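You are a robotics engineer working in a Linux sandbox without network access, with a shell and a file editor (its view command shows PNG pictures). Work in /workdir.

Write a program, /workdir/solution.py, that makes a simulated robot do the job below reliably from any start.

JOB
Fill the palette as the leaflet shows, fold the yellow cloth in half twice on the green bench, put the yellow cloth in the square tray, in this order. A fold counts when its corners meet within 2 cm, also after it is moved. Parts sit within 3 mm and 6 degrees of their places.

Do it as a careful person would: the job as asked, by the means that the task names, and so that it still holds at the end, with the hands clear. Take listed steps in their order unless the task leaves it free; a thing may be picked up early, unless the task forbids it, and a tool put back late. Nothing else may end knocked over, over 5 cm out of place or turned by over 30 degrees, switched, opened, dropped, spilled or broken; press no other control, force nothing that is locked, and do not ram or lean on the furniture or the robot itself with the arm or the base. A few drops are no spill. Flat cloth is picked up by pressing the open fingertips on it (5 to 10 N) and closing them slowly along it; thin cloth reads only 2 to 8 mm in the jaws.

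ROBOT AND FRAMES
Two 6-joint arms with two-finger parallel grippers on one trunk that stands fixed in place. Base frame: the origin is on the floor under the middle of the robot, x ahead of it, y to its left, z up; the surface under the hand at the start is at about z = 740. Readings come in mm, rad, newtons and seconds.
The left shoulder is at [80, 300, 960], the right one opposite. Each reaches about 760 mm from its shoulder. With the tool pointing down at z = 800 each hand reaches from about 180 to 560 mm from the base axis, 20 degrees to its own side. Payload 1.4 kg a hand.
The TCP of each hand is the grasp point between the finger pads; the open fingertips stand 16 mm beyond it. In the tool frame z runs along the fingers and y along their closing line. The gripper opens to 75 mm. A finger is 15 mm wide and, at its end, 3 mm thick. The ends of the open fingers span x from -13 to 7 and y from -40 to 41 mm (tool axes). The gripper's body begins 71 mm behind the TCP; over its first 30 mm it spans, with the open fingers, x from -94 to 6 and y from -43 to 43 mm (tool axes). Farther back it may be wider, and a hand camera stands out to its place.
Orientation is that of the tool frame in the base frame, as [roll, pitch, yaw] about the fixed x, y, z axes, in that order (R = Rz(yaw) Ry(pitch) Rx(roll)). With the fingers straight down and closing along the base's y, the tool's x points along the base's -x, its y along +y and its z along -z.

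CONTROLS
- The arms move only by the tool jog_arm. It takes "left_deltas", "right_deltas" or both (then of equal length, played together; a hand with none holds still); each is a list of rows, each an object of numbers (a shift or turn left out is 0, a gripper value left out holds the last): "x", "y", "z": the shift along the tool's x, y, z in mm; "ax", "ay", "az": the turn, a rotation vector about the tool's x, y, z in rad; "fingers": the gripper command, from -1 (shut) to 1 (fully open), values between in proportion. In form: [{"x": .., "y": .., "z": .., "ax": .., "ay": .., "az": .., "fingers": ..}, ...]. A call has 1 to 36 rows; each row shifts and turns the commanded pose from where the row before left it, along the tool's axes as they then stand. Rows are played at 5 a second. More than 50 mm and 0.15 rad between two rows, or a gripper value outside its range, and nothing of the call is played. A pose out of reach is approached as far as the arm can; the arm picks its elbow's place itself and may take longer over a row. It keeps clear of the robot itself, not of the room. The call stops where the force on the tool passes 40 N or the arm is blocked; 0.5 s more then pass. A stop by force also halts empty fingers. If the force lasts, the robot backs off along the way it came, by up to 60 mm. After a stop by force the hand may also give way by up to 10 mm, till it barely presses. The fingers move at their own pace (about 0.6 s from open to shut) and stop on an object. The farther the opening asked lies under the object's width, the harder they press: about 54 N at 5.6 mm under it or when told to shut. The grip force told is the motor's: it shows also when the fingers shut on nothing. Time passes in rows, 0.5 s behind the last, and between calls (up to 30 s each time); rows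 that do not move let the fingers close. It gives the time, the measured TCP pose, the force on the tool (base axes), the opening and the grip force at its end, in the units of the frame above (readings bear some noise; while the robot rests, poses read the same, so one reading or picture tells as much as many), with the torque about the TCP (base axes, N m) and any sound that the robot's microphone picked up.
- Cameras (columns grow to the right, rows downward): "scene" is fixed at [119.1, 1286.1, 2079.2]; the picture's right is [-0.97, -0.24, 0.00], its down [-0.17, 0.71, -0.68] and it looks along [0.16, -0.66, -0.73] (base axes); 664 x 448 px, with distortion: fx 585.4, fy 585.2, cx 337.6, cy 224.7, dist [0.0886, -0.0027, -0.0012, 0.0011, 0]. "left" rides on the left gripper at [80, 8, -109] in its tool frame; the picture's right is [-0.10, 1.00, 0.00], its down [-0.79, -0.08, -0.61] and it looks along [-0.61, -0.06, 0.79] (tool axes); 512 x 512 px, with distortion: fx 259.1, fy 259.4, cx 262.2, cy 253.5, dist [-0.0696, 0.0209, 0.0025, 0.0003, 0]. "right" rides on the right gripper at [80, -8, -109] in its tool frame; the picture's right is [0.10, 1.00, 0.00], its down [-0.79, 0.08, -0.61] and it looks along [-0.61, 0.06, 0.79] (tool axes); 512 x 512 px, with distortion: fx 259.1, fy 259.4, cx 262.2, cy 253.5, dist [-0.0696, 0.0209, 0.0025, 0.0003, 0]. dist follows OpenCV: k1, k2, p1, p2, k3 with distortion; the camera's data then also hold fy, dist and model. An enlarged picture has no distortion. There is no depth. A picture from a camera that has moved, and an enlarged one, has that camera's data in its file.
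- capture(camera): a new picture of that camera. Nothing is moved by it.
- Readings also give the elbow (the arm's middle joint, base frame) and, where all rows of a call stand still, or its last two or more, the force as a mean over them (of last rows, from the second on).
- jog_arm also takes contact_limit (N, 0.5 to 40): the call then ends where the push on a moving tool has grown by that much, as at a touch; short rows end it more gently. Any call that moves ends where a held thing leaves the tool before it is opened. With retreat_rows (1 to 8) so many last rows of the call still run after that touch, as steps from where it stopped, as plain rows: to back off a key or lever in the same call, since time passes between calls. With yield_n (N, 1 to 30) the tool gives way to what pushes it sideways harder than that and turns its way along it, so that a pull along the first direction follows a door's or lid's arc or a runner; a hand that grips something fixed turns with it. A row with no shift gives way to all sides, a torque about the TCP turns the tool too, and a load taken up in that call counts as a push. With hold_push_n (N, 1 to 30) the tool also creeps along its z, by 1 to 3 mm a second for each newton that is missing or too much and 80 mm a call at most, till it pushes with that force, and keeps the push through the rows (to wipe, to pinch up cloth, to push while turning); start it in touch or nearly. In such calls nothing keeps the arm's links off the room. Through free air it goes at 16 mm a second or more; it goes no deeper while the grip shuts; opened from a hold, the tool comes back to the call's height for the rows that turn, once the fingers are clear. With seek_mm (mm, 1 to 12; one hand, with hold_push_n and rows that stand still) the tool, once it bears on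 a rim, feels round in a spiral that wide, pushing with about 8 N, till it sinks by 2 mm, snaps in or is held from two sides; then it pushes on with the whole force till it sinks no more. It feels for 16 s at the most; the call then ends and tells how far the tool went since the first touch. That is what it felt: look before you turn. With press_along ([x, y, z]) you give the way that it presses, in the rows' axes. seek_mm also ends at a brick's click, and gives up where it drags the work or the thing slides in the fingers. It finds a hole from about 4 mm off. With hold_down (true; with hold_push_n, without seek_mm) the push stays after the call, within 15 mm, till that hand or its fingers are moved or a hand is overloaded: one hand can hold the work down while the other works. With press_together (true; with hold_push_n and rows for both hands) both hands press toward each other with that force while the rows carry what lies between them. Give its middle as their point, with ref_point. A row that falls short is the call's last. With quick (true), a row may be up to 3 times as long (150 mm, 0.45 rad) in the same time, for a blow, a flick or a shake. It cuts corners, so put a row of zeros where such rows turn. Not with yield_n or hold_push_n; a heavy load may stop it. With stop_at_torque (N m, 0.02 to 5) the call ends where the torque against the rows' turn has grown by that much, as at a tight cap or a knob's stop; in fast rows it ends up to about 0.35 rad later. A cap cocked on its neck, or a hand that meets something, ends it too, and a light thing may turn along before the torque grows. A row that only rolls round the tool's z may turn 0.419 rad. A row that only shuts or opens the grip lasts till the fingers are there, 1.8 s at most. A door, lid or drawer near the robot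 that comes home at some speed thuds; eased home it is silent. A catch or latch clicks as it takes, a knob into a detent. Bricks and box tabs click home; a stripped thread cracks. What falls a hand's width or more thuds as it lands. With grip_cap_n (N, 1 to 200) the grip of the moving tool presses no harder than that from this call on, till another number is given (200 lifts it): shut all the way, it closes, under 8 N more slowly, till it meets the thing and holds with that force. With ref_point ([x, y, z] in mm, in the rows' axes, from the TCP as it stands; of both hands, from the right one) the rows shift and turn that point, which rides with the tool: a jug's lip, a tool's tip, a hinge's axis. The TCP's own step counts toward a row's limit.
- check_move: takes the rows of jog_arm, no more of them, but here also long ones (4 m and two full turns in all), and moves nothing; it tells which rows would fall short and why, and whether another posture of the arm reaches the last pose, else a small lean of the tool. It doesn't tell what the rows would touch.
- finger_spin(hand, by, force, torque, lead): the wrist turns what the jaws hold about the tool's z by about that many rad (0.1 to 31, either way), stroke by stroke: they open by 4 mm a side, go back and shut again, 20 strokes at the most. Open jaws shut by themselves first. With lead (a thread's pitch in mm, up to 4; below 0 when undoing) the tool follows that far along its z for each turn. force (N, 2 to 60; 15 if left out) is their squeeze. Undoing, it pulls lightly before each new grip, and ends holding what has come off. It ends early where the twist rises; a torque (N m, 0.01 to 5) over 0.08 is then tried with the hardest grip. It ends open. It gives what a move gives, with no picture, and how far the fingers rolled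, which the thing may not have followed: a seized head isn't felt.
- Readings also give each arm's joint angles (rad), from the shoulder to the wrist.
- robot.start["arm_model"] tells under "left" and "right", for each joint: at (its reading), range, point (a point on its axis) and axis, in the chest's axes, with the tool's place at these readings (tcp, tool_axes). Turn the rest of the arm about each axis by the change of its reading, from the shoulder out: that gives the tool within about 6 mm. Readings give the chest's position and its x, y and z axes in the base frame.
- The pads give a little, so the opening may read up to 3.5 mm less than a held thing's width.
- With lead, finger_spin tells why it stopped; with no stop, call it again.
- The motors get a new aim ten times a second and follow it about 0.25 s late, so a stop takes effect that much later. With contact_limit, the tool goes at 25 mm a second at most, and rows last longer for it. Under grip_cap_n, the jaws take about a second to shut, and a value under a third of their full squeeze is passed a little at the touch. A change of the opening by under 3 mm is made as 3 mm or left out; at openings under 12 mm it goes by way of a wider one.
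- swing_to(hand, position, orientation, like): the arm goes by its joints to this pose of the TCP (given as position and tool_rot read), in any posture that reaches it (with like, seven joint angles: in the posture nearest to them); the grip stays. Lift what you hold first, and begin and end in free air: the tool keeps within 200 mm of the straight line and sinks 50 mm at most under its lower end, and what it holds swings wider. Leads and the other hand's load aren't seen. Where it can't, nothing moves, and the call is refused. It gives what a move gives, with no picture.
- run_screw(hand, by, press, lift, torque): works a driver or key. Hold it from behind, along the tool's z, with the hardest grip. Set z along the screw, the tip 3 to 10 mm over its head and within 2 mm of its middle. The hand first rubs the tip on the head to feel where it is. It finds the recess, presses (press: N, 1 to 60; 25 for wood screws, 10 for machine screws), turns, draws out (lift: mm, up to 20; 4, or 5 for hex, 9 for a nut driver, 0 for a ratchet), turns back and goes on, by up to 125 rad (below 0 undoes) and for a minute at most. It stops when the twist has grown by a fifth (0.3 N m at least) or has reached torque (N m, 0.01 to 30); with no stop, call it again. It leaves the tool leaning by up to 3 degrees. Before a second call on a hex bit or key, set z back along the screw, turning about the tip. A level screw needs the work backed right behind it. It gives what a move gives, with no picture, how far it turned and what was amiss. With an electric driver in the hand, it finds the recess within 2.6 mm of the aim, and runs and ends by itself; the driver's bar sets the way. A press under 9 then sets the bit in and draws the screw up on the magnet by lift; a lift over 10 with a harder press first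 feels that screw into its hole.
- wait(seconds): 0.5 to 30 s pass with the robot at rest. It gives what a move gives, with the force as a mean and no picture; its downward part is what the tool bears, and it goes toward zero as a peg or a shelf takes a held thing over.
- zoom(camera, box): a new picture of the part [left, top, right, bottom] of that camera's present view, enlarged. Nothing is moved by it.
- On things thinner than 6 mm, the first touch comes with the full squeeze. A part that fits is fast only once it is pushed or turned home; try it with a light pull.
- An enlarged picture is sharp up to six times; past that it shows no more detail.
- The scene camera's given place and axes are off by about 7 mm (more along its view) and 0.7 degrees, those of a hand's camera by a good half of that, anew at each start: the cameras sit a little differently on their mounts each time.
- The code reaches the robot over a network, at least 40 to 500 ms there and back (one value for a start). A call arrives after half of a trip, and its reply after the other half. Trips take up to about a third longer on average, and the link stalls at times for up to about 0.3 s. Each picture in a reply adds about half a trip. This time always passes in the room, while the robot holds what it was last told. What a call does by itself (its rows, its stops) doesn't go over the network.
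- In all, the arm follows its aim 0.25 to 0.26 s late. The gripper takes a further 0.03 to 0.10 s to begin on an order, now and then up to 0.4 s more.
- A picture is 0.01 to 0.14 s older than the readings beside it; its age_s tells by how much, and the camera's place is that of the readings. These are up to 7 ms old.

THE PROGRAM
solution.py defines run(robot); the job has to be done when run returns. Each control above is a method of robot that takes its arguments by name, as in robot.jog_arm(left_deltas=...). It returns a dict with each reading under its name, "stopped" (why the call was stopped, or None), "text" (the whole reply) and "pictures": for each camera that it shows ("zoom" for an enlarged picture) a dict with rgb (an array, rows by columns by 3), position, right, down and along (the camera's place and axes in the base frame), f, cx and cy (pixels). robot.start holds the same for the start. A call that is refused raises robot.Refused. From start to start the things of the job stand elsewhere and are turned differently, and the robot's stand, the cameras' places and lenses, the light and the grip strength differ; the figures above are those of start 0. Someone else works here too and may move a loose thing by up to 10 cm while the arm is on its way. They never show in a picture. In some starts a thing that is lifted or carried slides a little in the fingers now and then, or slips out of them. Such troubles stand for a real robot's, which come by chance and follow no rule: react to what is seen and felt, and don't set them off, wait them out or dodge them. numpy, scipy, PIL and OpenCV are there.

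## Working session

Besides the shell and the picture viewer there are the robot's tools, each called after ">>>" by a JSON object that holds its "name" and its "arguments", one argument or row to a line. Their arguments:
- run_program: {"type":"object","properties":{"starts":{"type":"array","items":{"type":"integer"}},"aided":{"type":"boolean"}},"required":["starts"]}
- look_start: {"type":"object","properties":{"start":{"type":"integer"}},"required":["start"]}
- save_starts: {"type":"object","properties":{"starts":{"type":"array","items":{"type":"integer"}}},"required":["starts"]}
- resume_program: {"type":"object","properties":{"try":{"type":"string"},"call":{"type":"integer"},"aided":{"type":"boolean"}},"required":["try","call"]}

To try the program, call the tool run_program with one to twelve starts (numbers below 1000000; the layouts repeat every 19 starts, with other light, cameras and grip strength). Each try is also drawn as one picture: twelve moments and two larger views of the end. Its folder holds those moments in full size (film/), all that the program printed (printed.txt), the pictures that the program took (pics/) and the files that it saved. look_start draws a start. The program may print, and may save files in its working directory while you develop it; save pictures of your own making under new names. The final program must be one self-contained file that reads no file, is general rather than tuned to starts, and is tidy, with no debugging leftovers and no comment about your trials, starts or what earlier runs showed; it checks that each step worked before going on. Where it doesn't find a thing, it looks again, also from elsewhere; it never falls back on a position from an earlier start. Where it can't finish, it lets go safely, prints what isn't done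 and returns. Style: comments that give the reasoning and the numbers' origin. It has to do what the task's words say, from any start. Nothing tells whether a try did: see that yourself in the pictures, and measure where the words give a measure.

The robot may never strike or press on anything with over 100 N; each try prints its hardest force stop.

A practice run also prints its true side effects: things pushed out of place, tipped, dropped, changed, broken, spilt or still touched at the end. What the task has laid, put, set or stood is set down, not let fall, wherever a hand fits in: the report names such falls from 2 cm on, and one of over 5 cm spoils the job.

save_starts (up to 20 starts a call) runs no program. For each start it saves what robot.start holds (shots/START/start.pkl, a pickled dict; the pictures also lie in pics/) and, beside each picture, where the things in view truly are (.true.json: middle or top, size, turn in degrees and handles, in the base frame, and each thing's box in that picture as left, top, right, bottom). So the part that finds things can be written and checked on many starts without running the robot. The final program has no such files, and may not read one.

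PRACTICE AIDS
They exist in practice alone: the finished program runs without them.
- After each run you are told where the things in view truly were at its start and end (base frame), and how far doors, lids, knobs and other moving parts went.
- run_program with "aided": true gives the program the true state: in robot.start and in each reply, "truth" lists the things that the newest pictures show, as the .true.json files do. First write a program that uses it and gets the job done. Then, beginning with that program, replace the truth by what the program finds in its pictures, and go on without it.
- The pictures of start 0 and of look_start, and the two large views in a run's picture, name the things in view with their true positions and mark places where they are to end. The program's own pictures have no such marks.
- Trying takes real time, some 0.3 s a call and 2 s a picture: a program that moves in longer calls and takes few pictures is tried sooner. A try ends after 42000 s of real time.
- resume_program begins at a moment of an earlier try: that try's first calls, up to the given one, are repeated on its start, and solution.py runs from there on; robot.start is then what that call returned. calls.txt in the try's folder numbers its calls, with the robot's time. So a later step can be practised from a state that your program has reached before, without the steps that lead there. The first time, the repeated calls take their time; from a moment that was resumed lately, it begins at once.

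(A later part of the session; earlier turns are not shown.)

>>> {"name": "run_program", "arguments": {
  "starts": [19,6,9,2,10,21,25,14,28,38,44,47],
  "aided": true
}}

```text
start 19: the program ran to its end; ended at 372 s after 223 calls; force stops 0; side effects: quay tray was pushed out of place; picture: runs/052_start19/film.png
truly, at the start (base frame, mm): china palette middle [254.0, 324.0, 748.0], turned -87.0 degrees; yellow paint pan middle [501.0, 333.0, 749.0], turned 176.0 degrees; orange paint pan middle [309.0, 170.0, 749.0], turned 100.0 degrees; red paint pan middle [450.0, 298.0, 758.0], turned 0.0 degrees; purple paint pan middle [443.0, 368.0, 758.0], turned 105.0 degrees; blue paint pan middle [463.0, 200.0, 755.0], turned -171.0 degrees; green paint pan middle [395.0, 299.0, 758.0], turned 86.0 degrees; brown paint pan middle [467.0, 443.0, 758.0], turned 19.0 degrees; black paint pan middle [366.0, 158.0, 749.0], turned -22.0 degrees; yellow cloth middle [393.0, 13.0, 759.0], its own corners [[321.0, 6.0, 741.0], [405.0, -57.0, 741.0], [456.0, -59.0, 741.0], [457.0, 156.0, 741.0]], 27% lying open; green bench top [550.0, 250.0, 740.0], turned -90.0 degrees; square tray top [305.0, -291.0, 745.0], turned -82.0 degrees; pan board middle [415.0, 330.0, 744.0], turned -90.0 degrees; square tray middle [305.0, -291.0, 755.0], turned -82.0 degrees
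truly, at the end (base frame, mm): china palette middle [254.0, 324.0, 748.0], turned -87.0 degrees; yellow paint pan middle [501.0, 333.0, 749.0], turned 176.0 degrees; orange paint pan middle [276.0, 384.0, 765.0], turned 90.0 degrees; red paint pan middle [450.0, 298.0, 758.0], turned 0.0 degrees; purple paint pan middle [443.0, 368.0, 758.0], turned 105.0 degrees; blue paint pan middle [276.0, 341.0, 765.0], turned -91.0 degrees; green paint pan middle [395.0, 299.0, 758.0], turned 86.0 degrees; brown paint pan middle [467.0, 443.0, 758.0], turned 19.0 degrees; black paint pan middle [283.0, 300.0, 765.0], turned 96.0 degrees; yellow cloth middle [387.0, -4.0, 752.0], its own corners [[293.0, 86.0, 745.0], [291.0, -22.0, 741.0], [376.0, 63.0, 741.0], [418.0, 98.0, 741.0]], 29% lying open; green bench top [550.0, 250.0, 740.0], turned -90.0 degrees; square tray top [365.0, -296.0, 745.0], turned -90.0 degrees; pan board middle [415.0, 330.0, 744.0], turned -90.0 degrees; square tray middle [365.0, -296.0, 755.0], turned -90.0 degrees; palette leaflet middle [728.0, 270.0, 873.0], turned -108.0 degrees
a rounds 2 fold1 [9, 20] call 164 614
fold2 175 call 204 808
real 825 370.9

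start 6: the program ran to its end; ended at 273 s after 181 calls; force stops 0; side effects: quay tray was pushed out of place; quay cloth is still touched; picture: runs/052_start6/film.png
truly, at the start (base frame, mm): china palette middle [308.0, 319.0, 748.0], turned -83.0 degrees; yellow paint pan middle [583.0, 380.0, 749.0], turned 164.0 degrees; orange paint pan middle [419.0, 216.0, 749.0], turned -5.0 degrees; red paint pan middle [509.0, 373.0, 758.0], turned 118.0 degrees; purple paint pan middle [517.0, 426.0, 758.0], turned -71.0 degrees; blue paint pan middle [560.0, 216.0, 749.0], turned -49.0 degrees; green paint pan middle [430.0, 411.0, 758.0], turned 0.0 degrees; brown paint pan middle [503.0, 499.0, 758.0], turned 125.0 degrees; black paint pan middle [433.0, 314.0, 758.0], turned 170.0 degrees; yellow cloth middle [404.0, 81.0, 760.0], its own corners [[336.0, 107.0, 741.0], [390.0, 15.0, 741.0], [444.0, -7.0, 741.0], [530.0, 174.0, 741.0]], 25% lying open; green bench top [600.0, 300.0, 740.0], turned -90.0 degrees; square tray top [339.0, -134.0, 745.0], turned -94.0 degrees; square tray middle [339.0, -134.0, 755.0], turned -94.0 degrees; pan board middle [465.0, 380.0, 744.0], turned -90.0 degrees
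truly, at the end (base frame, mm): china palette middle [308.0, 319.0, 748.0], turned -83.0 degrees; yellow paint pan middle [583.0, 380.0, 749.0], turned 164.0 degrees; orange paint pan middle [326.0, 380.0, 765.0], turned 89.0 degrees; red paint pan middle [509.0, 373.0, 758.0], turned 118.0 degrees; purple paint pan middle [517.0, 426.0, 758.0], turned -71.0 degrees; blue paint pan middle [331.0, 337.0, 765.0], turned -90.0 degrees; green paint pan middle [430.0, 411.0, 758.0], turned 0.0 degrees; brown paint pan middle [503.0, 499.0, 758.0], turned 125.0 degrees; black paint pan middle [433.0, 314.0, 758.0], turned 170.0 degrees; yellow cloth middle [341.0, 124.0, 873.0], its own corners [[237.0, 158.0, 865.0], [279.0, 67.0, 803.0], [263.0, 112.0, 812.0], [244.0, 151.0, 854.0]], 12% lying open; green bench top [600.0, 300.0, 740.0], turned -90.0 degrees; square tray top [371.0, -291.0, 745.0], turned -90.0 degrees; pan board middle [465.0, 380.0, 744.0], turned -90.0 degrees
b rounds 2 fold1 [8, 10] call 156 489
EXC Disturbed('the hand fell short') [('main', 2605), ('second', 2598), ('fold_middle', 2582), ('go', 2580), ('move_both', 310)]
real 641 272.8

start 9: the program ran to its end; ended at 302 s after 226 calls; force stops 0; side effects: quay tray was pushed out of place; picture: runs/052_start9/film.png
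truly, at the start (base frame, mm): china palette middle [354.0, 339.0, 748.0], turned -90.0 degrees; yellow paint pan middle [645.0, 393.0, 749.0], turned -19.0 degrees; orange paint pan middle [433.0, 200.0, 749.0], turned -57.0 degrees; red paint pan middle [541.0, 381.0, 758.0], turned -19.0 degrees; purple paint pan middle [480.0, 474.0, 758.0], turned -90.0 degrees; blue paint pan middle [550.0, 285.0, 758.0], turned -90.0 degrees; green paint pan middle [502.0, 204.0, 749.0], turned -137.0 degrees; brown paint pan middle [569.0, 480.0, 758.0], turned -53.0 degrees; black paint pan middle [480.0, 348.0, 758.0], turned -90.0 degrees; yellow cloth middle [432.0, 95.0, 759.0], its own corners [[364.0, 108.0, 741.0], [425.0, 18.0, 741.0], [474.0, 13.0, 741.0], [548.0, 186.0, 743.0]], 24% lying open; green bench top [650.0, 300.0, 740.0], turned -90.0 degrees; square tray top [395.0, -236.0, 745.0], turned -99.0 degrees; pan board middle [515.0, 380.0, 744.0], turned -90.0 degrees; square tray middle [395.0, -236.0, 755.0], turned -99.0 degrees
truly, at the end (base frame, mm): china palette middle [354.0, 339.0, 748.0], turned -90.0 degrees; yellow paint pan middle [645.0, 393.0, 749.0], turned -19.0 degrees; orange paint pan middle [379.0, 395.0, 765.0], turned -90.0 degrees; red paint pan middle [541.0, 381.0, 758.0], turned -19.0 degrees; purple paint pan middle [480.0, 474.0, 758.0], turned -90.0 degrees; blue paint pan middle [550.0, 285.0, 758.0], turned -90.0 degrees; green paint pan middle [379.0, 355.0, 765.0], turned -91.0 degrees; brown paint pan middle [569.0, 480.0, 758.0], turned -53.0 degrees; black paint pan middle [480.0, 348.0, 758.0], turned -90.0 degrees; yellow cloth middle [345.0, 141.0, 745.0], its own corners [[274.0, 211.0, 743.0], [283.0,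 235.0, 751.0], [288.0, 223.0, 754.0], [274.0, 206.0, 741.0]], 27% lying open; green bench top [650.0, 300.0, 740.0], turned -90.0 degrees; square tray top [351.0, -78.0, 745.0], turned -93.0 degrees; square tray middle [351.0, -78.0, 755.0], turned -93.0 degrees; pan board middle [515.0, 380.0, 744.0], turned -90.0 degrees
U rounds 2 fold1 [13, 13] call 159 478
fold2 32 call 198 660
EXC Disturbed('a point is out of reach') [('main', 2607), ('put_in_tray', 2357), ('sideways', 2207)]
real 696 302.3

start 2: the program ran to its end; ended at 301 s after 216 calls; force stops 0; side effects: quay tray was pushed out of place; picture: runs/052_start2/film.png
truly, at the start (base frame, mm): china palette middle [308.0, 375.0, 748.0], turned -95.0 degrees; yellow paint pan middle [577.0, 383.0, 749.0], turned 132.0 degrees; orange paint pan middle [397.0, 215.0, 749.0], turned -163.0 degrees; red paint pan middle [500.0, 348.0, 758.0], turned 0.0 degrees; purple paint pan middle [479.0, 419.0, 758.0], turned -91.0 degrees; blue paint pan middle [472.0, 226.0, 749.0], turned -121.0 degrees; green paint pan middle [441.0, 356.0, 758.0], turned 65.0 degrees; brown paint pan middle [548.0, 498.0, 754.0], turned 169.0 degrees; black paint pan middle [314.0, 205.0, 749.0], turned 27.0 degrees; yellow cloth middle [431.0, 45.0, 760.0], its own corners [[369.0, 46.0, 741.0], [443.0, -25.0, 741.0], [477.0, -25.0, 741.0], [461.0, 190.0, 741.0]], 28% lying open; green bench top [600.0, 300.0, 740.0], turned -90.0 degrees; square tray top [325.0, -214.0, 745.0], turned -85.0 degrees; square tray middle [325.0, -214.0, 755.0], turned -85.0 degrees; pan board middle [465.0, 380.0, 744.0], turned -90.0 degrees
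truly, at the end (base frame, mm): china palette middle [308.0, 375.0, 748.0], turned -95.0 degrees; yellow paint pan middle [577.0, 383.0, 749.0], turned 132.0 degrees; orange paint pan middle [338.0, 434.0, 765.0], turned -90.0 degrees; red paint pan middle [500.0, 348.0, 758.0], turned 0.0 degrees; purple paint pan middle [479.0, 419.0, 758.0], turned -91.0 degrees; blue paint pan middle [334.0, 389.0, 765.0], turned -90.0 degrees; green paint pan middle [441.0, 356.0, 758.0], turned 65.0 degrees; brown paint pan middle [548.0, 498.0, 754.0], turned 169.0 degrees; black paint pan middle [335.0, 347.0, 765.0], turned 94.0 degrees; yellow cloth middle [362.0, 6.0, 747.0], its own corners [[280.0, 100.0, 748.0], [291.0, 39.0, 741.0], [296.0, 56.0, 741.0], [286.0, 101.0, 748.0]], 28% lying open; green bench top [600.0, 300.0, 740.0], turned -90.0 degrees; square tray top [358.0, -275.0, 745.0], turned -90.0 degrees; square tray middle [358.0, -275.0, 755.0], turned -90.0 degrees; pan board middle [465.0, 380.0, 744.0], turned -90.0 degrees
a rounds 2 fold1 [10, 13] call 159 541
fold2 63 call 199 751
real 768 300.3

start 10: the program ran to its end; ended at 274 s after 207 calls; force stops 0; side effects: quay cloth is still touched; picture: runs/052_start10/film.png
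truly, at the start (base frame, mm): china palette middle [360.0, 318.0, 748.0], turned -90.0 degrees; yellow paint pan middle [613.0, 333.0, 753.0], turned -176.0 degrees; orange paint pan middle [447.0, 168.0, 749.0], turned -30.0 degrees; red paint pan middle [640.0, 296.0, 749.0], turned 178.0 degrees; purple paint pan middle [573.0, 380.0, 758.0], turned 86.0 degrees; blue paint pan middle [591.0, 165.0, 749.0], turned -60.0 degrees; green paint pan middle [516.0, 146.0, 749.0], turned 19.0 degrees; brown paint pan middle [479.0, 460.0, 755.0], turned 32.0 degrees; black paint pan middle [474.0, 332.0, 758.0], turned -102.0 degrees; yellow cloth middle [508.0, -8.0, 766.0], its own corners [[425.0, -3.0, 741.0], [488.0, -82.0, 741.0], [539.0, -84.0, 741.0], [587.0, 113.0, 741.0]], 24% lying open; green bench top [650.0, 250.0, 740.0], turned -90.0 degrees; square tray top [422.0, -273.0, 745.0], turned -86.0 degrees; square tray middle [422.0, -273.0, 755.0], turned -86.0 degrees
truly, at the end (base frame, mm): china palette middle [360.0, 318.0, 748.0], turned -90.0 degrees; yellow paint pan middle [613.0, 333.0, 753.0], turned -176.0 degrees; orange paint pan middle [389.0, 377.0, 765.0], turned -91.0 degrees; red paint pan middle [640.0, 296.0, 749.0], turned 178.0 degrees; purple paint pan middle [573.0, 380.0, 758.0], turned 86.0 degrees; blue paint pan middle [392.0, 329.0, 765.0], turned -98.0 degrees; green paint pan middle [386.0, 285.0, 765.0], turned 89.0 degrees; brown paint pan middle [479.0, 460.0, 755.0], turned 32.0 degrees; black paint pan middle [474.0, 332.0, 758.0], turned -102.0 degrees; yellow cloth middle [342.0, 142.0, 872.0], its own corners [[248.0, 184.0, 851.0], [269.0, 96.0, 816.0], [284.0, 82.0, 800.0], [250.0, 156.0, 846.0]], 13%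 lying open; green bench top [650.0, 250.0, 740.0], turned -90.0 degrees; pan board middle [515.0, 330.0, 744.0], turned -90.0 degrees
b rounds 2 fold1 [3, 23] call 183 492
EXC Disturbed('the hand fell short') [('main', 2605), ('second', 2598), ('fold_middle', 2582), ('go', 2580), ('move_both', 310)]
real 626 273.6

start 21: the program ran to its end; ended at 310 s after 226 calls; force stops 0; side effects: quay tray was pushed out of place; picture: runs/052_start21/film.png
truly, at the start (base frame, mm): china palette middle [308.0, 375.0, 748.0], turned -95.0 degrees; yellow paint pan middle [577.0, 383.0, 749.0], turned 132.0 degrees; orange paint pan middle [397.0, 215.0, 749.0], turned -163.0 degrees; red paint pan middle [500.0, 348.0, 758.0], turned 0.0 degrees; purple paint pan middle [479.0, 419.0, 758.0], turned -91.0 degrees; blue paint pan middle [472.0, 226.0, 749.0], turned -121.0 degrees; green paint pan middle [441.0, 356.0, 758.0], turned 65.0 degrees; brown paint pan middle [548.0, 498.0, 754.0], turned 169.0 degrees; black paint pan middle [314.0, 205.0, 749.0], turned 27.0 degrees; yellow cloth middle [431.0, 45.0, 760.0], its own corners [[369.0, 46.0, 741.0], [443.0, -25.0, 741.0], [477.0, -25.0, 741.0], [461.0, 190.0, 741.0]], 28% lying open; green bench top [600.0, 300.0, 740.0], turned -90.0 degrees; square tray top [325.0, -214.0, 745.0], turned -85.0 degrees; pan board middle [465.0, 380.0, 744.0], turned -90.0 degrees; square tray middle [325.0, -214.0, 755.0], turned -85.0 degrees
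truly, at the end (base frame, mm): china palette middle [308.0, 375.0, 748.0], turned -95.0 degrees; yellow paint pan middle [577.0, 383.0, 749.0], turned 132.0 degrees; red paint pan middle [500.0, 348.0, 758.0], turned 0.0 degrees; purple paint pan middle [479.0, 419.0, 758.0], turned -91.0 degrees; blue paint pan middle [330.0, 389.0, 765.0], turned -90.0 degrees; green paint pan middle [441.0, 356.0, 758.0], turned 65.0 degrees; brown paint pan middle [548.0, 498.0, 754.0], turned 169.0 degrees; black paint pan middle [332.0, 344.0, 765.0], turned 90.0 degrees; yellow cloth middle [327.0, 139.0, 747.0], its own corners [[268.0, 227.0, 749.0], [274.0, 185.0, 759.0], [269.0, 190.0, 769.0], [260.0, 224.0, 747.0]], 27% lying open; green bench top [600.0, 300.0, 740.0], turned -90.0 degrees; square tray top [333.0, -86.0, 745.0], turned -90.0 degrees; square tray middle [333.0, -86.0, 755.0], turned -90.0 degrees; painted wood block middle [470.0, -300.0, 563.0], turned -90.0 degrees; pan board middle [465.0, 380.0, 744.0], turned -90.0 degrees
U rounds 2 fold1 [9, 10] call 159 494
fold2 44 call 202 683
EXC Disturbed('a point is out of reach') [('main', 2607), ('put_in_tray', 2357), ('sideways', 2207)]
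real 716 310.0

start 25: the program ran to its end; ended at 291 s after 223 calls; force stops 0; side effects: quay tray was pushed out of place; picture: runs/052_start25/film.png
truly, at the start (base frame, mm): china palette middle [308.0, 319.0, 748.0], turned -83.0 degrees; yellow paint pan middle [583.0, 380.0, 749.0], turned 164.0 degrees; orange paint pan middle [419.0, 216.0, 749.0], turned -5.0 degrees; red paint pan middle [509.0, 373.0, 758.0], turned 118.0 degrees; purple paint pan middle [517.0, 426.0, 758.0], turned -71.0 degrees; blue paint pan middle [560.0, 216.0, 749.0], turned -49.0 degrees; green paint pan middle [430.0, 411.0, 758.0], turned 0.0 degrees; brown paint pan middle [503.0, 499.0, 758.0], turned 125.0 degrees; black paint pan middle [433.0, 314.0, 758.0], turned 170.0 degrees; yellow cloth middle [404.0, 81.0, 760.0], its own corners [[336.0, 107.0, 741.0], [390.0, 15.0, 741.0], [444.0, -7.0, 741.0], [530.0, 174.0, 741.0]], 25% lying open; green bench top [600.0, 300.0, 740.0], turned -90.0 degrees; square tray top [339.0, -134.0, 745.0], turned -94.0 degrees; square tray middle [339.0, -134.0, 755.0], turned -94.0 degrees; pan board middle [465.0, 380.0, 744.0], turned -90.0 degrees
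truly, at the end (base frame, mm): china palette middle [308.0, 319.0, 748.0], turned -83.0 degrees; yellow paint pan middle [583.0, 380.0, 749.0], turned 164.0 degrees; orange paint pan middle [328.0, 381.0, 765.0], turned 90.0 degrees; red paint pan middle [509.0, 373.0, 758.0], turned 118.0 degrees; purple paint pan middle [517.0, 426.0, 758.0], turned -71.0 degrees; blue paint pan middle [335.0, 337.0, 765.0], turned -90.0 degrees; green paint pan middle [430.0, 411.0, 758.0], turned 0.0 degrees; brown paint pan middle [503.0, 499.0, 758.0], turned 125.0 degrees; black paint pan middle [433.0, 314.0, 758.0], turned 170.0 degrees; yellow cloth middle [357.0, -7.0, 751.0], its own corners [[275.0, 86.0, 741.0], [268.0, -3.0, 747.0], [279.0, 31.0, 741.0], [296.0, 94.0, 741.0]], 30% lying open; green bench top [600.0, 300.0, 740.0], turned -90.0 degrees; square tray top [365.0, -292.0, 745.0], turned -90.0 degrees; square tray middle [365.0, -292.0, 755.0], turned -90.0 degrees; pan board middle [465.0, 380.0, 744.0], turned -90.0 degrees
a rounds 2 fold1 [5, 10] call 160 503
fold2 101 call 203 682
real 701 290.7

start 14: the program ran to its end; ended at 278 s after 199 calls; force stops 0; side effects: quay tray was pushed out of place; quay cloth is still touched; picture: runs/052_start14/film.png
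truly, at the start (base frame, mm): china palette middle [305.0, 358.0, 748.0], turned -90.0 degrees; yellow paint pan middle [477.0, 335.0, 758.0], turned -20.0 degrees; orange paint pan middle [409.0, 321.0, 758.0], turned -132.0 degrees; red paint pan middle [595.0, 449.0, 749.0], turned -150.0 degrees; purple paint pan middle [403.0, 521.0, 758.0], turned -8.0 degrees; blue paint pan middle [503.0, 401.0, 758.0], turned 39.0 degrees; green paint pan middle [436.0, 452.0, 758.0], turned -143.0 degrees; brown paint pan middle [500.0, 524.0, 758.0], turned -90.0 degrees; black paint pan middle [434.0, 251.0, 749.0], turned -42.0 degrees; yellow cloth middle [472.0, 133.0, 760.0], its own corners [[409.0, 143.0, 741.0], [489.0, 73.0, 741.0], [540.0, 74.0, 741.0], [497.0, 280.0, 742.0]], 28% lying open; green bench top [600.0, 350.0, 740.0], turned -90.0 degrees; square tray top [352.0, -205.0, 745.0], turned -82.0 degrees; pan board middle [465.0, 430.0, 744.0], turned -90.0 degrees; square tray middle [352.0, -205.0, 755.0], turned -82.0 degrees
truly, at the end (base frame, mm): china palette middle [305.0, 358.0, 748.0], turned -90.0 degrees; yellow paint pan middle [477.0, 335.0, 758.0], turned -20.0 degrees; orange paint pan middle [409.0, 321.0, 758.0], turned -132.0 degrees; red paint pan middle [595.0, 449.0, 749.0], turned -150.0 degrees; purple paint pan middle [403.0, 521.0, 758.0], turned -8.0 degrees; blue paint pan middle [503.0, 401.0, 758.0], turned 39.0 degrees; green paint pan middle [436.0, 452.0, 758.0], turned -143.0 degrees; brown paint pan middle [500.0, 524.0, 758.0], turned -90.0 degrees; black paint pan middle [434.0, 251.0, 749.0], turned -42.0 degrees; yellow cloth middle [360.0, 77.0, 838.0], its own corners [[268.0, 99.0, 799.0], [292.0,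 41.0, 773.0], [288.0, 36.0, 762.0], [266.0, 93.0, 799.0]], 11% lying open; green bench top [600.0, 350.0, 740.0], turned -90.0 degrees; square tray top [369.0, -273.0, 745.0], turned -90.0 degrees; square tray middle [369.0, -273.0, 755.0], turned -90.0 degrees; pan board middle [465.0, 430.0, 744.0], turned -90.0 degrees
b rounds 2 fold1 [5, 18] call 157 516
EXC Disturbed('the hand fell short') [('main', 2605), ('second', 2598), ('fold_middle', 2582), ('go', 2580), ('move_both', 310)]
real 703 277.5

start 28: the program ran to its end; ended at 320 s after 217 calls; force stops 0; side effects: none; picture: runs/052_start28/film.png
truly, at the start (base frame, mm): china palette middle [354.0, 339.0, 748.0], turned -90.0 degrees; yellow paint pan middle [645.0, 393.0, 749.0], turned -19.0 degrees; orange paint pan middle [433.0, 200.0, 749.0], turned -57.0 degrees; red paint pan middle [541.0, 381.0, 758.0], turned -19.0 degrees; purple paint pan middle [480.0, 474.0, 758.0], turned -90.0 degrees; blue paint pan middle [550.0, 285.0, 758.0], turned -90.0 degrees; green paint pan middle [502.0, 204.0, 749.0], turned -137.0 degrees; brown paint pan middle [569.0, 480.0, 758.0], turned -53.0 degrees; black paint pan middle [480.0, 348.0, 758.0], turned -90.0 degrees; yellow cloth middle [432.0, 95.0, 759.0], its own corners [[364.0, 108.0, 741.0], [425.0, 18.0, 741.0], [474.0, 13.0, 741.0], [548.0, 186.0, 743.0]], 24% lying open; green bench top [650.0, 300.0, 740.0], turned -90.0 degrees; square tray top [395.0, -236.0, 745.0], turned -99.0 degrees; pan board middle [515.0, 380.0, 744.0], turned -90.0 degrees; square tray middle [395.0, -236.0, 755.0], turned -99.0 degrees
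truly, at the end (base frame, mm): china palette middle [354.0, 339.0, 748.0], turned -90.0 degrees; yellow paint pan middle [645.0, 393.0, 749.0], turned -19.0 degrees; orange paint pan middle [383.0, 398.0, 765.0], turned -90.0 degrees; red paint pan middle [541.0, 381.0, 758.0], turned -19.0 degrees; purple paint pan middle [480.0, 474.0, 758.0], turned -90.0 degrees; blue paint pan middle [550.0, 285.0, 758.0], turned -90.0 degrees; green paint pan middle [380.0, 354.0, 765.0], turned -90.0 degrees; brown paint pan middle [569.0, 480.0, 758.0], turned -53.0 degrees; black paint pan middle [480.0, 348.0, 758.0], turned -90.0 degrees; yellow cloth middle [353.0, 120.0, 746.0], its own corners [[286.0, 213.0, 744.0], [272.0, 175.0, 751.0], [305.0, 121.0, 744.0], [282.0, 207.0, 741.0]], 28% lying open; green bench top [650.0, 300.0, 740.0], turned -90.0 degrees; square tray top [373.0, -269.0, 745.0], turned -90.0 degrees; pan board middle [515.0, 380.0, 744.0], turned -90.0 degrees; square tray middle [373.0, -269.0, 755.0], turned -90.0 degrees
U rounds 2 fold1 [11, 13] call 157 477
fold2 94 call 198 689
real 709 318.8

start 38: the program ran to its end; ended at 293 s after 219 calls; force stops 0; side effects: quay tray was pushed out of place; picture: runs/052_start38/film.png
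truly, at the start (base frame, mm): china palette middle [254.0, 324.0, 748.0], turned -87.0 degrees; yellow paint pan middle [501.0, 333.0, 749.0], turned 176.0 degrees; orange paint pan middle [309.0, 170.0, 749.0], turned 100.0 degrees; red paint pan middle [450.0, 298.0, 758.0], turned 0.0 degrees; purple paint pan middle [443.0, 368.0, 758.0], turned 105.0 degrees; blue paint pan middle [463.0, 200.0, 755.0], turned -171.0 degrees; green paint pan middle [395.0, 299.0, 758.0], turned 86.0 degrees; brown paint pan middle [467.0, 443.0, 758.0], turned 19.0 degrees; black paint pan middle [366.0, 158.0, 749.0], turned -22.0 degrees; yellow cloth middle [393.0, 13.0, 759.0], its own corners [[321.0, 6.0, 741.0], [405.0, -57.0, 741.0], [456.0, -59.0, 741.0], [457.0, 156.0, 741.0]], 27% lying open; green bench top [550.0, 250.0, 740.0], turned -90.0 degrees; square tray top [305.0, -291.0, 745.0], turned -82.0 degrees; pan board middle [415.0, 330.0, 744.0], turned -90.0 degrees; square tray middle [305.0, -291.0, 755.0], turned -82.0 degrees
truly, at the end (base frame, mm): china palette middle [254.0, 324.0, 748.0], turned -87.0 degrees; yellow paint pan middle [501.0, 333.0, 749.0], turned 176.0 degrees; orange paint pan middle [276.0, 384.0, 765.0], turned 90.0 degrees; red paint pan middle [450.0, 298.0, 758.0], turned 0.0 degrees; purple paint pan middle [443.0, 368.0, 758.0], turned 105.0 degrees; blue paint pan middle [277.0, 341.0, 765.0], turned -90.0 degrees; green paint pan middle [395.0, 299.0, 758.0], turned 86.0 degrees; brown paint pan middle [467.0, 443.0, 758.0], turned 19.0 degrees; black paint pan middle [282.0, 296.0, 765.0], turned 90.0 degrees; yellow cloth middle [398.0, 14.0, 751.0], its own corners [[317.0, 100.0, 741.0], [287.0, 36.0, 743.0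], [429.0, 99.0, 741.0], [449.0, 126.0, 754.0]], 32% lying open; green bench top [550.0, 250.0, 740.0], turned -90.0 degrees; square tray top [359.0, -296.0, 745.0], turned -90.0 degrees; pan board middle [415.0, 330.0, 744.0], turned -90.0 degrees; square tray middle [359.0, -296.0, 755.0], turned -90.0 degrees; palette leaflet middle [728.0, 270.0, 873.0], turned -108.0 degrees
a rounds 2 fold1 [4, 8] call 161 476
fold2 186 call 202 665
real 681 292.6

start 44: the program ran to its end; ended at 284 s after 192 calls; force stops 0; side effects: quay tray was pushed out of place; picture: runs/052_start44/film.png
truly, at the start (base frame, mm): china palette middle [308.0, 319.0, 748.0], turned -83.0 degrees; yellow paint pan middle [583.0, 380.0, 749.0], turned 164.0 degrees; orange paint pan middle [419.0, 216.0, 749.0], turned -5.0 degrees; red paint pan middle [509.0, 373.0, 758.0], turned 118.0 degrees; purple paint pan middle [517.0, 426.0, 758.0], turned -71.0 degrees; blue paint pan middle [560.0, 216.0, 749.0], turned -49.0 degrees; green paint pan middle [430.0, 411.0, 758.0], turned 0.0 degrees; brown paint pan middle [503.0, 499.0, 758.0], turned 125.0 degrees; black paint pan middle [433.0, 314.0, 758.0], turned 170.0 degrees; yellow cloth middle [404.0, 81.0, 760.0], its own corners [[336.0, 107.0, 741.0], [390.0, 15.0, 741.0], [444.0, -7.0, 741.0], [530.0, 174.0, 741.0]], 25% lying open; green bench top [600.0, 300.0, 740.0], turned -90.0 degrees; square tray top [339.0, -134.0, 745.0], turned -94.0 degrees; square tray middle [339.0, -134.0, 755.0], turned -94.0 degrees; pan board middle [465.0, 380.0, 744.0], turned -90.0 degrees
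truly, at the end (base frame, mm): china palette middle [316.0, 324.0, 748.0], turned -79.0 degrees; yellow paint pan middle [583.0, 380.0, 749.0], turned 164.0 degrees; orange paint pan middle [329.0, 387.0, 765.0], turned 94.0 degrees; red paint pan middle [509.0, 373.0, 758.0], turned 118.0 degrees; purple paint pan middle [517.0, 426.0, 758.0], turned -71.0 degrees; blue paint pan middle [337.0, 341.0, 765.0], turned -86.0 degrees; green paint pan middle [430.0, 411.0, 758.0], turned 0.0 degrees; brown paint pan middle [503.0, 499.0, 758.0], turned 125.0 degrees; black paint pan middle [433.0, 314.0, 758.0], turned 170.0 degrees; yellow cloth middle [386.0, 34.0, 742.0], its own corners [[268.0, 196.0, 741.0], [287.0, -107.0, 746.0], [518.0, -134.0, 742.0], [550.0, 177.0, 741.0]], 85% lying open; green bench top [600.0, 300.0, 740.0], turned -90.0 degrees; square tray top [368.0, -292.0, 745.0], turned -90.0 degrees; square tray middle [368.0, -292.0, 755.0], turned -90.0 degrees; pan board middle [465.0, 380.0, 744.0], turned -90.0 degrees
not flat
real 659 283.7

start 47: the program ran to its end; ended at 373 s after 235 calls; force stops 1, the hardest at 48 N; side effects: quay tray was pushed out of place; quay cloth is still touched; picture: runs/052_start47/film.png
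truly, at the start (base frame, mm): china palette middle [354.0, 339.0, 748.0], turned -90.0 degrees; yellow paint pan middle [645.0, 393.0, 749.0], turned -19.0 degrees; orange paint pan middle [433.0, 200.0, 749.0], turned -57.0 degrees; red paint pan middle [541.0, 381.0, 758.0], turned -19.0 degrees; purple paint pan middle [480.0, 474.0, 758.0], turned -90.0 degrees; blue paint pan middle [550.0, 285.0, 758.0], turned -90.0 degrees; green paint pan middle [502.0, 204.0, 749.0], turned -137.0 degrees; brown paint pan middle [569.0, 480.0, 758.0], turned -53.0 degrees; black paint pan middle [480.0, 348.0, 758.0], turned -90.0 degrees; yellow cloth middle [432.0, 95.0, 759.0], its own corners [[364.0, 108.0, 741.0], [425.0, 18.0, 741.0], [474.0, 13.0, 741.0], [548.0, 186.0, 743.0]], 24% lying open; green bench top [650.0, 300.0, 740.0], turned -90.0 degrees; square tray top [395.0, -236.0, 745.0], turned -99.0 degrees; pan board middle [515.0, 380.0, 744.0], turned -90.0 degrees; square tray middle [395.0, -236.0, 755.0], turned -99.0 degrees
truly, at the end (base frame, mm): china palette middle [354.0, 339.0, 748.0], turned -90.0 degrees; yellow paint pan middle [645.0, 393.0, 749.0], turned -19.0 degrees; orange paint pan middle [380.0, 399.0, 765.0], turned -90.0 degrees; red paint pan middle [541.0, 381.0, 758.0], turned -19.0 degrees; purple paint pan middle [480.0, 474.0, 758.0], turned -90.0 degrees; blue paint pan middle [550.0, 285.0, 758.0], turned -90.0 degrees; green paint pan middle [378.0, 353.0, 765.0], turned -91.0 degrees; brown paint pan middle [569.0, 480.0, 758.0], turned -53.0 degrees; black paint pan middle [480.0, 348.0, 758.0], turned -90.0 degrees; yellow cloth middle [350.0, 143.0, 749.0], its own corners [[265.0, 194.0, 743.0], [265.0,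 199.0, 747.0], [267.0, 198.0, 752.0], [265.0, 188.0, 741.0]], 22% lying open; green bench top [650.0, 300.0, 740.0], turned -90.0 degrees; square tray top [381.0, -77.0, 745.0], turned -81.0 degrees; square tray middle [381.0, -77.0, 755.0], turned -81.0 degrees; pan board middle [515.0, 380.0, 744.0], turned -90.0 degrees
U rounds 2 fold1 [10, 14] call 149 480
fold2 16 call 193 738
EXC Disturbed("the cloth isn't where it was") [('main', 2607), ('put_in_tray', 2364), ('plough', 2231)]
real 836 372.5
```

```bash
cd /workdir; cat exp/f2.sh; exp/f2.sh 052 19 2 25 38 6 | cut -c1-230
```

```text
#!/bin/sh
# fold-2 notes: f2.sh RUN starts...
r=$1; shift; for s in "$@"; do echo "== $s"; awk '/^FOLD1/{buf=""} {buf=buf"\n"$0} END{print buf}' /workdir/runs/${r}_start$s/notes.txt | grep -v -e "shove w" -e "rim " -e "doubt" -e area -e SEEN -e '^$' -e '^  free' | sed 's/ log [0-9]*//; s/array//g; s/  */ /g' | cut -c1-190; done
== 19
FOLD1 L1 [273, 195, 751] 2-1 [-19, -3, -6] | L4 [281, -114, 742] 3-4 [-5, 8, 1] d [20, 9] top 758.0
 middles [269.4 40.8 740. ] [421.9 51.9 740. ] true [271. 41.8 745.2]
 PLOUGH right 36 w 2.5 down [1.7 0.4 1.7] slid [20.1 2.1 0.5] lean 0.0 [[2, -8, 0], [0, -9, -1], [-12, 13, -2], [-10, 14, -1]]
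 w 2.5
 leant L1 [271, 190, 749] 2-1 [-24, -10, -6] | L4 [271, -100, 741] 3-4 [-6, 8, 3] d [27, 10] top 785.0
 PLOUGH left 36 w 2.2 down [-1.1 -2.5 3.4] slid [-17.6 1.2 0.9] lean 0.3 [[10, 1, 1], [7, 2, -1], [16, -4, -2], [16, -3, 0]]
 w 2.2
 tent L1 [302, 121, 747] 2 [-50, -21, 5] 3 [-20, -162, -6] 4 [0, -173, -6] max 173 top 868.0
 HANG L1 [412, 186, 759] 2 [-138, 42, 77] 3 [-119, -49, 49] 4 [-44, -42, -1] max 164 top 953.0
 tips [([410.4, 185.8, 931.5]), ([323.7, 184.3, 932.3])] 2.2 2.5
 swung L1 [408, 117, 741] 2 [-133, -21, 0] 3 [-119, -108, 0] 4 [-41, -16, 0] max 161 top 829.0
 laid L1 [418, 98, 741] 2 [-128, -18, 4] 3 [-127, -119, 0] 4 [-42, -35, 0] max 174 top 788.0
 tips [([407.7, -46.8, 763.4]), ([322.5, -47.6, 762.3])] [np.float64(0.29), np.float64(0.66)]
FOLD2 L1 [418, 98, 741] 2 [-125, -12, 4] 3 [-127, -120, 0] 4 [-42, -35, 0] max 175 top 794.0
== 2
FOLD1 L1 [277, 214, 755] 2-1 [10, 6, -6] | L4 [269, -96, 745] 3-4 [10, 3, 1] d [13, 10] top 759.0
 middles [275.9 60.3 740. ] [432. 59.8 740. ] true [278. 61.2 748.8]
 PLOUGH right 36 w 3.4 down [ 1.5 -1.2 1.5] slid [16.4 0.9 0.4] lean 0.0 [[-5, -5, -4], [-4, -4, -3], [-19, 22, -2], [-16, 28, -2]]
 w 3.1
 leant L1 [260, 194, 749] 2-1 [11, 7, -7] | L4 [253, -67, 743] 3-4 [7, -3, 1] d [15, 8] top 782.0
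 PLOUGH left 36 w 2.3 down [-0.4 -1. 4.5] slid [-15.9 -0.5 0.5] lean 0.3 [[5, 2, 0], [5, 1, 2], [2, 0, 0], [3, 0, 0]]
 w 2.1
 tent L1 [262, 135, 760] 2 [2, 0, -3] 3 [-2, -137, -19] 4 [-4, -133, -18] max 138 top 867.0
 HANG L1 [278, 257, 842] 2 [-4, 2, 0] 3 [10, -84, -32] 4 [11, -61, -28] max 93 top 953.0
 tips [([411.3, 205.5, 927.9]), ([320.8, 202.3, 933.5])] 2.1 3.1
 swung L1 [280, 125, 744] 2 [-6, 7, 0] 3 [12, -72, -2] 4 [17, -44, -3] max 81 top 819.0
 laid L1 [286, 99, 749] 2 [-3, 6, 2] 3 [7, -60, -1] 4 [10, -43, -7] max 67 top 787.0
 tips [([410. , -28. , 762.4]), ([321.5, -27.7, 763.7])] [np.float64(0.3), np.float64(0.67)]
FOLD2 L1 [286, 101, 748] 2 [-6, -1, 0] 3 [5, -62, -7] 4 [10, -45, -7] max 63 top 772.0
== 25
FOLD1 L1 [266, 204, 741] 2-1 [-5, -1, 1] | L4 [281, -111, 745] 3-4 [0, 10, -1] d [5, 10] top 757.0
 middles [279.5 45.6 740. ] [435.6 53.6 740. ] true [272.2 48.8 743. ]
 PLOUGH right 30 w 3.3 down [2. 0.1 2.3] slid [17.7 2.2 0.4] lean 0.0 [[-4, -17, 0], [-1, -12, 0], [-21, 32, -3], [-18, 26, -2]]
 w 3.3
 leant L1 [262, 186, 741] 2-1 [-2, 2, 2] | L4 [263, -85, 743] 3-4 [-4, 15, -2] d [3, 16] top 779.0
 PLOUGH left 36 w 6.3 down [-3.2 -1.4 5.3] slid [-8.4 -1.8 1.8] lean 0.3 [[1, 1, 0], [1, 0, 0], [1, 0, 0], [2, 0, 0]]
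 w 1.9
 tent L1 [274, 118, 743] 2 [-13, -7, 6] 3 [-10, -112, 8] 4 [-12, -129, -2] max 130 top 866.0
 HANG L1 [300, 229, 816] 2 [-19, -4, 11] 3 [-28, -65, 15] 4 [-24, -75, -7] max 79 top 949.0
 tips [([413.2, 188.7, 929.6]), ([319.2, 187.9, 931.2])] 1.9 3.3
 swung L1 [298, 113, 741] 2 [-22, -10, 0] 3 [-28, -112, 1] 4 [-12, -50, 0] max 115 top 826.0
 laid L1 [295, 91, 741] 2 [-21, -10, 0] 3 [-27, -95, 6] 4 [-16, -61, 0] max 99 top 790.0
 tips [([414.4, -45.6, 765.3]), ([317.8, -44.9, 761. ])] [np.float64(0.3), np.float64(0.67)]
FOLD2 L1 [296, 94, 741] 2 [-21, -8, 0] 3 [-28, -97, 6] 4 [-17, -63, 0] max 101 top 776.0
== 38
FOLD1 L1 [285, 190, 753] 2-1 [4, 5, -4] | L4 [274, -119, 743] 3-4 [3, 3, 1] d [8, 4] top 761.0
 middles [276. 36. 740.] [436. 37. 740.] true [281.2 37.5 747.2]
 PLOUGH right 30 w 3.4 down [3.7 1.9 2.1] slid [17.1 4.2 1. ] lean 0.0 [[0, -4, 0], [0, -5, -1], [-18, 22, -3], [-11, 11, 0]]
 w 2.8
 leant L1 [285, 187, 753] 2-1 [4, 3, -5] | L4 [263, -109, 743] 3-4 [-4, 15, -2] d [7, 16] top 764.0
 PLOUGH left 36 w 2.2 down [-1.3 -1. 4.6] slid [-15. -2.4 1.1] lean 0.3 [[5, 3, -1], [7, 3, 0], [8, -1, 0], [9, -1, 0]]
 w 2.2
 tent L1 [355, 161, 753] 2-1 [-58, -16, -12] | L4 [289, -77, 742] 3-4 [-19, 30, -1] d [61, 36] top 863.0
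 HANG L1 [435, 212, 766] 2 [-116, 47, 43] 3 [-145, -51, 29] 4 [-6, -71, -25] max 175 top 946.0
 tips [([410.3, 185.7, 930.4]), ([323.9, 185.1, 928.4])] 2.2 1.8
 swung L1 [447, 167, 752] 2 [-127, -27, -11] 3 [-152, -92, -10] 4 [-19, -24, -11] max 178 top 821.0
 laid L1 [450, 125, 754] 2 [-137, -28, -13] 3 [-161, -88, -9] 4 [-21, -25, -13] max 184 top 788.0
 tips [([410.4, -48.4, 766. ]), ([321.8, -50. , 762.1])] [np.float64(0.3), np.float64(0.65)]
FOLD2 L1 [449, 126, 754] 2 [-132, -26, -13] 3 [-162, -90, -11] 4 [-20, -27, -13] max 186 top 787.0
== 6
FOLD1 L1 [281, 193, 755] 2-1 [4, -7, 2] | L4 [271, -118, 745] 3-4 [8, 6, 0] d [8, 10] top 760.0
 middles [277.8 39.8 740. ] [430.2 36.5 740. ] true [279. 37.2 750.5]
 PLOUGH right 36 w 3.4 down [2.5 0.9 1.4] slid [18. 0.4 -0.2] lean 0.0 [[-4, -9, 0], [-6, -9, -3], [-15, 18, -1], [-14, 29, -2]]
 w 3.4
 leant L1 [262, 172, 751] 2-1 [3, -6, 1] | L4 [257, -89, 742] 3-4 [7, -5, 1] d [7, 9] top 784.0
 PINCH w 3.0 down [ 0.5 -0. 3.2] slid [-0.4 -0.4 -0.2] lean 0.0 [[10, 1, 2], [9, 0, 2], [15, -4, 0], [14, -5, 1]]
 tent L1 [242, 98, 774] 2 [1, 0, 8] 3 [30, -146, -33] 4 [22, -140, -29] max 154 top 871.0
 call 181 jog_arm None [('right hand out of reach, approached as far as the arm can', 'row 9 (row 9: the arm would meet the other arm; short by 13.0 mm and 0.0 rad)')]
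```

```bash
cd /workdir && exp/f2.sh 052 9 21 28 47 | cut -c1-250
```

```text
== 9
FOLD1 L1 [276, 216, 741] 2-1 [11, 6, 5] | L4 [266, -98, 741] 3-4 [8, 10, 3] d [13, 13] top 757.0
 PLOUGH left 36 w 3.4 down [1.6 1.5 5.2] slid [-0.6 15.9 0.9] lean 0.0 -0.03 [[-5, -10, 0], [-9, -11, 0], [7, 5, 13], [18, 9, 11]] corner [-34.6 -30.4] held [[20, -11, 3], [17, -18, 7]]
 lifted L1 [271, 206, 741] 2-1 [7, 5, 5] | L4 [280, -69, 776] 3-4 [-2, 6, 4] d [10, 7] top 782.0
 held [[21, -9, 3], [18, -14, 7]]
 PLOUGH right 38 w 2.8 down [2.3 2.9 1.9] slid [ 1.2 17.7 -0.2] lean 0.2 -0.03 [[3, -1, 0], [4, 0, 0], [0, 1, 0], [2, 1, 0]] corner [ 16.5 -35.5] held [[103, 32, -3], [98, 25, -8]]
 up L1 [274, 205, 741] 2-1 [8, 6, 5] | L4 [282, -34, 813] 3-4 [-4, 8, -1] d [11, 9] top 826.0
 held [[20, -7, 2], [16, -13, 6]]
 close L1 [274, 205, 741] 2 [8, 6, 5] 3 [14, -109, 105] 4 [20, -116, 108] max 160 top 854.0
 lower [278.5 224.6 740. ] seen None holds [ 36.5 -30.8] held [[20, -8, 2], [14, -15, 4]]
 over L1 [274, 206, 741] 2 [4, 6, 3] 3 [24, -4, 30] 4 [23, -11, 30] max 39 top 786.0
 tips [([316.6, 194.8, 754.8]), ([404.3, 172.9, 766. ])] pitch -0.72 0.56
 right off L1 [274, 206, 741] 2 [4, 6, 3] 3 [24, -4, 30] 4 [23, -11, 30] max 39 top 771.0
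FOLD2 L1 [274, 206, 741] 2 [0, 5, 2] 3 [9, 29, 10] 4 [14, 17, 13] max 32 top 758.0
== 21
FOLD1 L1 [283, 225, 747] 2-1 [9, 2, 1] | L4 [256, -85, 741] 3-4 [5, 8, 2] d [9, 10] top 761.0
 PLOUGH left 36 w 2.6 down [2.4 0.9 5. ] slid [-1.1 16.2 0.4] lean 0.0 -0.09 [[1, -2, 1], [1, -2, 0], [2, 10, 22], [11, 16, 15]] corner [-37. -28.] held [[28, -5, -5], [24, -8, 4]]
 lifted L1 [284, 223, 748] 2-1 [9, 2, 0] | L4 [263, -41, 778] 3-4 [-6, 13, 1] d [9, 14] top 789.0
 held [[34, 15, 2], [27, 3, 5]]
 PLOUGH right 38 w 3.4 down [1.7 1.8 0.1] slid [ 2.4 20.9 -0.5] lean 0.2 -0.09 [[1, 1, 0], [1, 1, 0], [0, 1, 0], [-1, 0, 0]] corner [ 15.5 -35.4] held [[70, 46, 7], [77, 34, 1]]
 up L1 [285, 224, 748] 2-1 [9, 2, 0] | L4 [266, -4, 802] 3-4 [1, 15, -10] d [9, 18] top 809.0
 held [[26, 28, 1], [26, 10, 3]]
 sight left tip [282.8 188.6 741.5] edges [([275.8, 148.3, 741.5]), ([329.9, 204.4, 741.5])] true [285. 223. 749.]
 close L1 [285, 223, 749] 2 [9, 3, 0] 3 [1, -78, 68] 4 [5, -102, 81] max 133 top 841.0
 lower [284.4 232.6 740. ] seen [281.1 208.7 740. ] holds [ 35.7 -32.4] held [[30, 37, -4], [24, 11, 2]]
 over L1 [283, 227, 747] 2 [9, 2, 3] 3 [14, -42, 8] 4 [20, -42, 25] max 53 top 776.0
 tips [([323. , 175. , 755.5]), ([398.4, 150.8, 762.8])] pitch -0.72 0.56
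 right off L1 [265, 226, 747] 2 [8, 3, 2] 3 [15, -40, 9] 4 [18, -39, 25] max 50 top 776.0
FOLD2 L1 [260, 224, 747] 2 [8, 3, 2] 3 [14, -39, 12] 4 [9, -34, 22] max 44 top 770.0
== 28
FOLD1 L1 [275, 208, 741] 2-1 [11, 6, 4] | L4 [270, -105, 743] 3-4 [8, 7, 4] d [13, 11] top 758.0
 PLOUGH left 36 w 2.2 down [1.8 0.8 5.6] slid [-1.7 17.6 1.1] lean 0.0 -0.01 [[0, -4, 0], [-3, -5, 0], [-11, 17, 9], [2, 21, -2]] corner [-34.2 -30.3] held [[38, -3, 6], [32, -9, 20]]
 lifted L1 [275, 204, 741] 2-1 [8, 5, 4] | L4 [261, -85, 741] 3-4 [5, 37, 27] d [10, 46] top 778.0
 held [[36, 14, 11], [41, -19, 43]]
 PLOUGH right 38 w 2.6 down [1.6 1.6 1. ] slid [-0. 18.9 0.4] lean 0.2 -0.01 [[8, 2, 0], [9, 2, 0], [1, 0, -4], [11, -16, 0]] corner [ 18. -33.8] held [[89, 54, 30], [93, -31, 28]]
 up L1 [283, 206, 741] 2-1 [9, 5, 4] | L4 [279, -60, 790] 3-4 [-14, 39, -2] d [11, 41] top 811.0
 held [[37, 18, 12], [25, -13, 37]]
 sight left tip [280. 175.7 741.5] edges [([277.4, 134.6, 741.5]), ([325.3, 194.9, 741.5])] true [282. 205. 741.]
 close L1 [282, 205, 741] 2 [8, 5, 4] 3 [-3, -101, 76] 4 [15, -140, 56] max 154 top 845.0
 lower [276.5 216.4 740. ] seen [278.1 195.5 740. ] holds [ 37.5 -29.3] held [[33, 21, 11], [17, 7, 53]]
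 over L1 [282, 206, 741] 2 [5, 6, 3] 3 [-8, -33, 15] 4 [28, -85, 3] max 94 top 782.0
 tips [([315.6, 167.2, 754.1]), ([406. , 146.2, 766.5])] pitch -0.72 0.56
 right off L1 [282, 206, 741] 2 [5, 6, 3] 3 [-8, -33, 15] 4 [25, -85, 3] max 93 top 776.0
FOLD2 L1 [282, 207, 741] 2 [4, 6, 3] 3 [-10, -32, 10] 4 [23, -86, 3] max 94 top 775.0
== 47
FOLD1 L1 [271, 213, 751] 2-1 [11, 9, -2] | L4 [275, -101, 741] 3-4 [-2, 10, 1] d [14, 10] top 760.0
 call 160 jog_arm stopped in row 10 (left hand): the force on the tool passed its limit at 48 N (the readings are from after the stop); the commanded pose is now the measured one [('stopped 
 PLOUGH left 36 w 4.4 down [2.6 0.1 4.3] slid [1.2 9.3 4.2] lean 0.0 0.0 [[-2, -5, 0], [-2, -5, 0], [1, 2, 15], [13, 11, 19]] corner [-34.5 -30.1] held [[36, -9, 6], [22, -10, 3]]
 lifted L1 [267, 194, 751] 2-1 [11, 9, -2] | L4 [287, -89, 782] 3-4 [-12, 1, -2] d [14, 12] top 782.0
 held [[37, -3, 5], [25, -5, 3]]
 PLOUGH right 38 w 2.6 down [1. 3.7 0.7] slid [-0.1 16. -0.2] lean 0.2 0.0 [[5, -3, 0], [6, -3, 0], [0, 1, 0], [0, 1, 0]] corner [ 19. -35.6] held [[133, 34, 7], [125, 29, 0]]
 up L1 [272, 191, 751] 2-1 [11, 9, -2] | L4 [290, -46, 810] 3-4 [-12, 0, -4] d [14, 13] top 824.0
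 held [[37, 3, 4], [24, 1, 2]]
 close L1 [270, 188, 751] 2 [11, 10, -2] 3 [7, -90, 81] 4 [19, -95, 89] max 139 top 859.0
 lower [272. 224. 740.] seen None holds [ 38.5 -28.1] held [[37, 7, 3], [25, -2, 1]]
 over L1 [267, 196, 745] 2 [2, 8, 2] 3 [8, 11, 17] 4 [19, 9, 20] max 29 top 792.0
 tips [([310.3, 194.8, 754.3]), ([400.7, 176.9, 766.6])] pitch -0.72 0.56
 right off L1 [267, 196, 745] 2 [2, 8, 2] 3 [9, 11, 16] 4 [19, 10, 20] max 29 top 766.0
FOLD2 L1 [267, 196, 742] 2 [1, 7, 2] 3 [1, 12, 5] 4 [5, 11, 10] max 16 top 760.0
 PLOUGH left 40 w 3.1 down [1.6 2.2 2.5] slid [-1.3 20.9 2.6] lean 0.0 0.14 [[1, -9, -1], [0, -9, -1], [-1, -10, -1], [-2, -10, 0]] corner [ 27.1 -32.3] held [[141, 112, 34], [138, 112, 28]]
 first on L1 [267, 187, 741] 2 [0, 7, 2] 3 [-1, 12, 5] 4 [2, 11, 11] max 16 top 768.0
 pitched L1 [265, 188, 741] 2 [0, 6, 2] 3 [0, 11, 6] 4 [2, 10, 11] max 15 top 780.0
```

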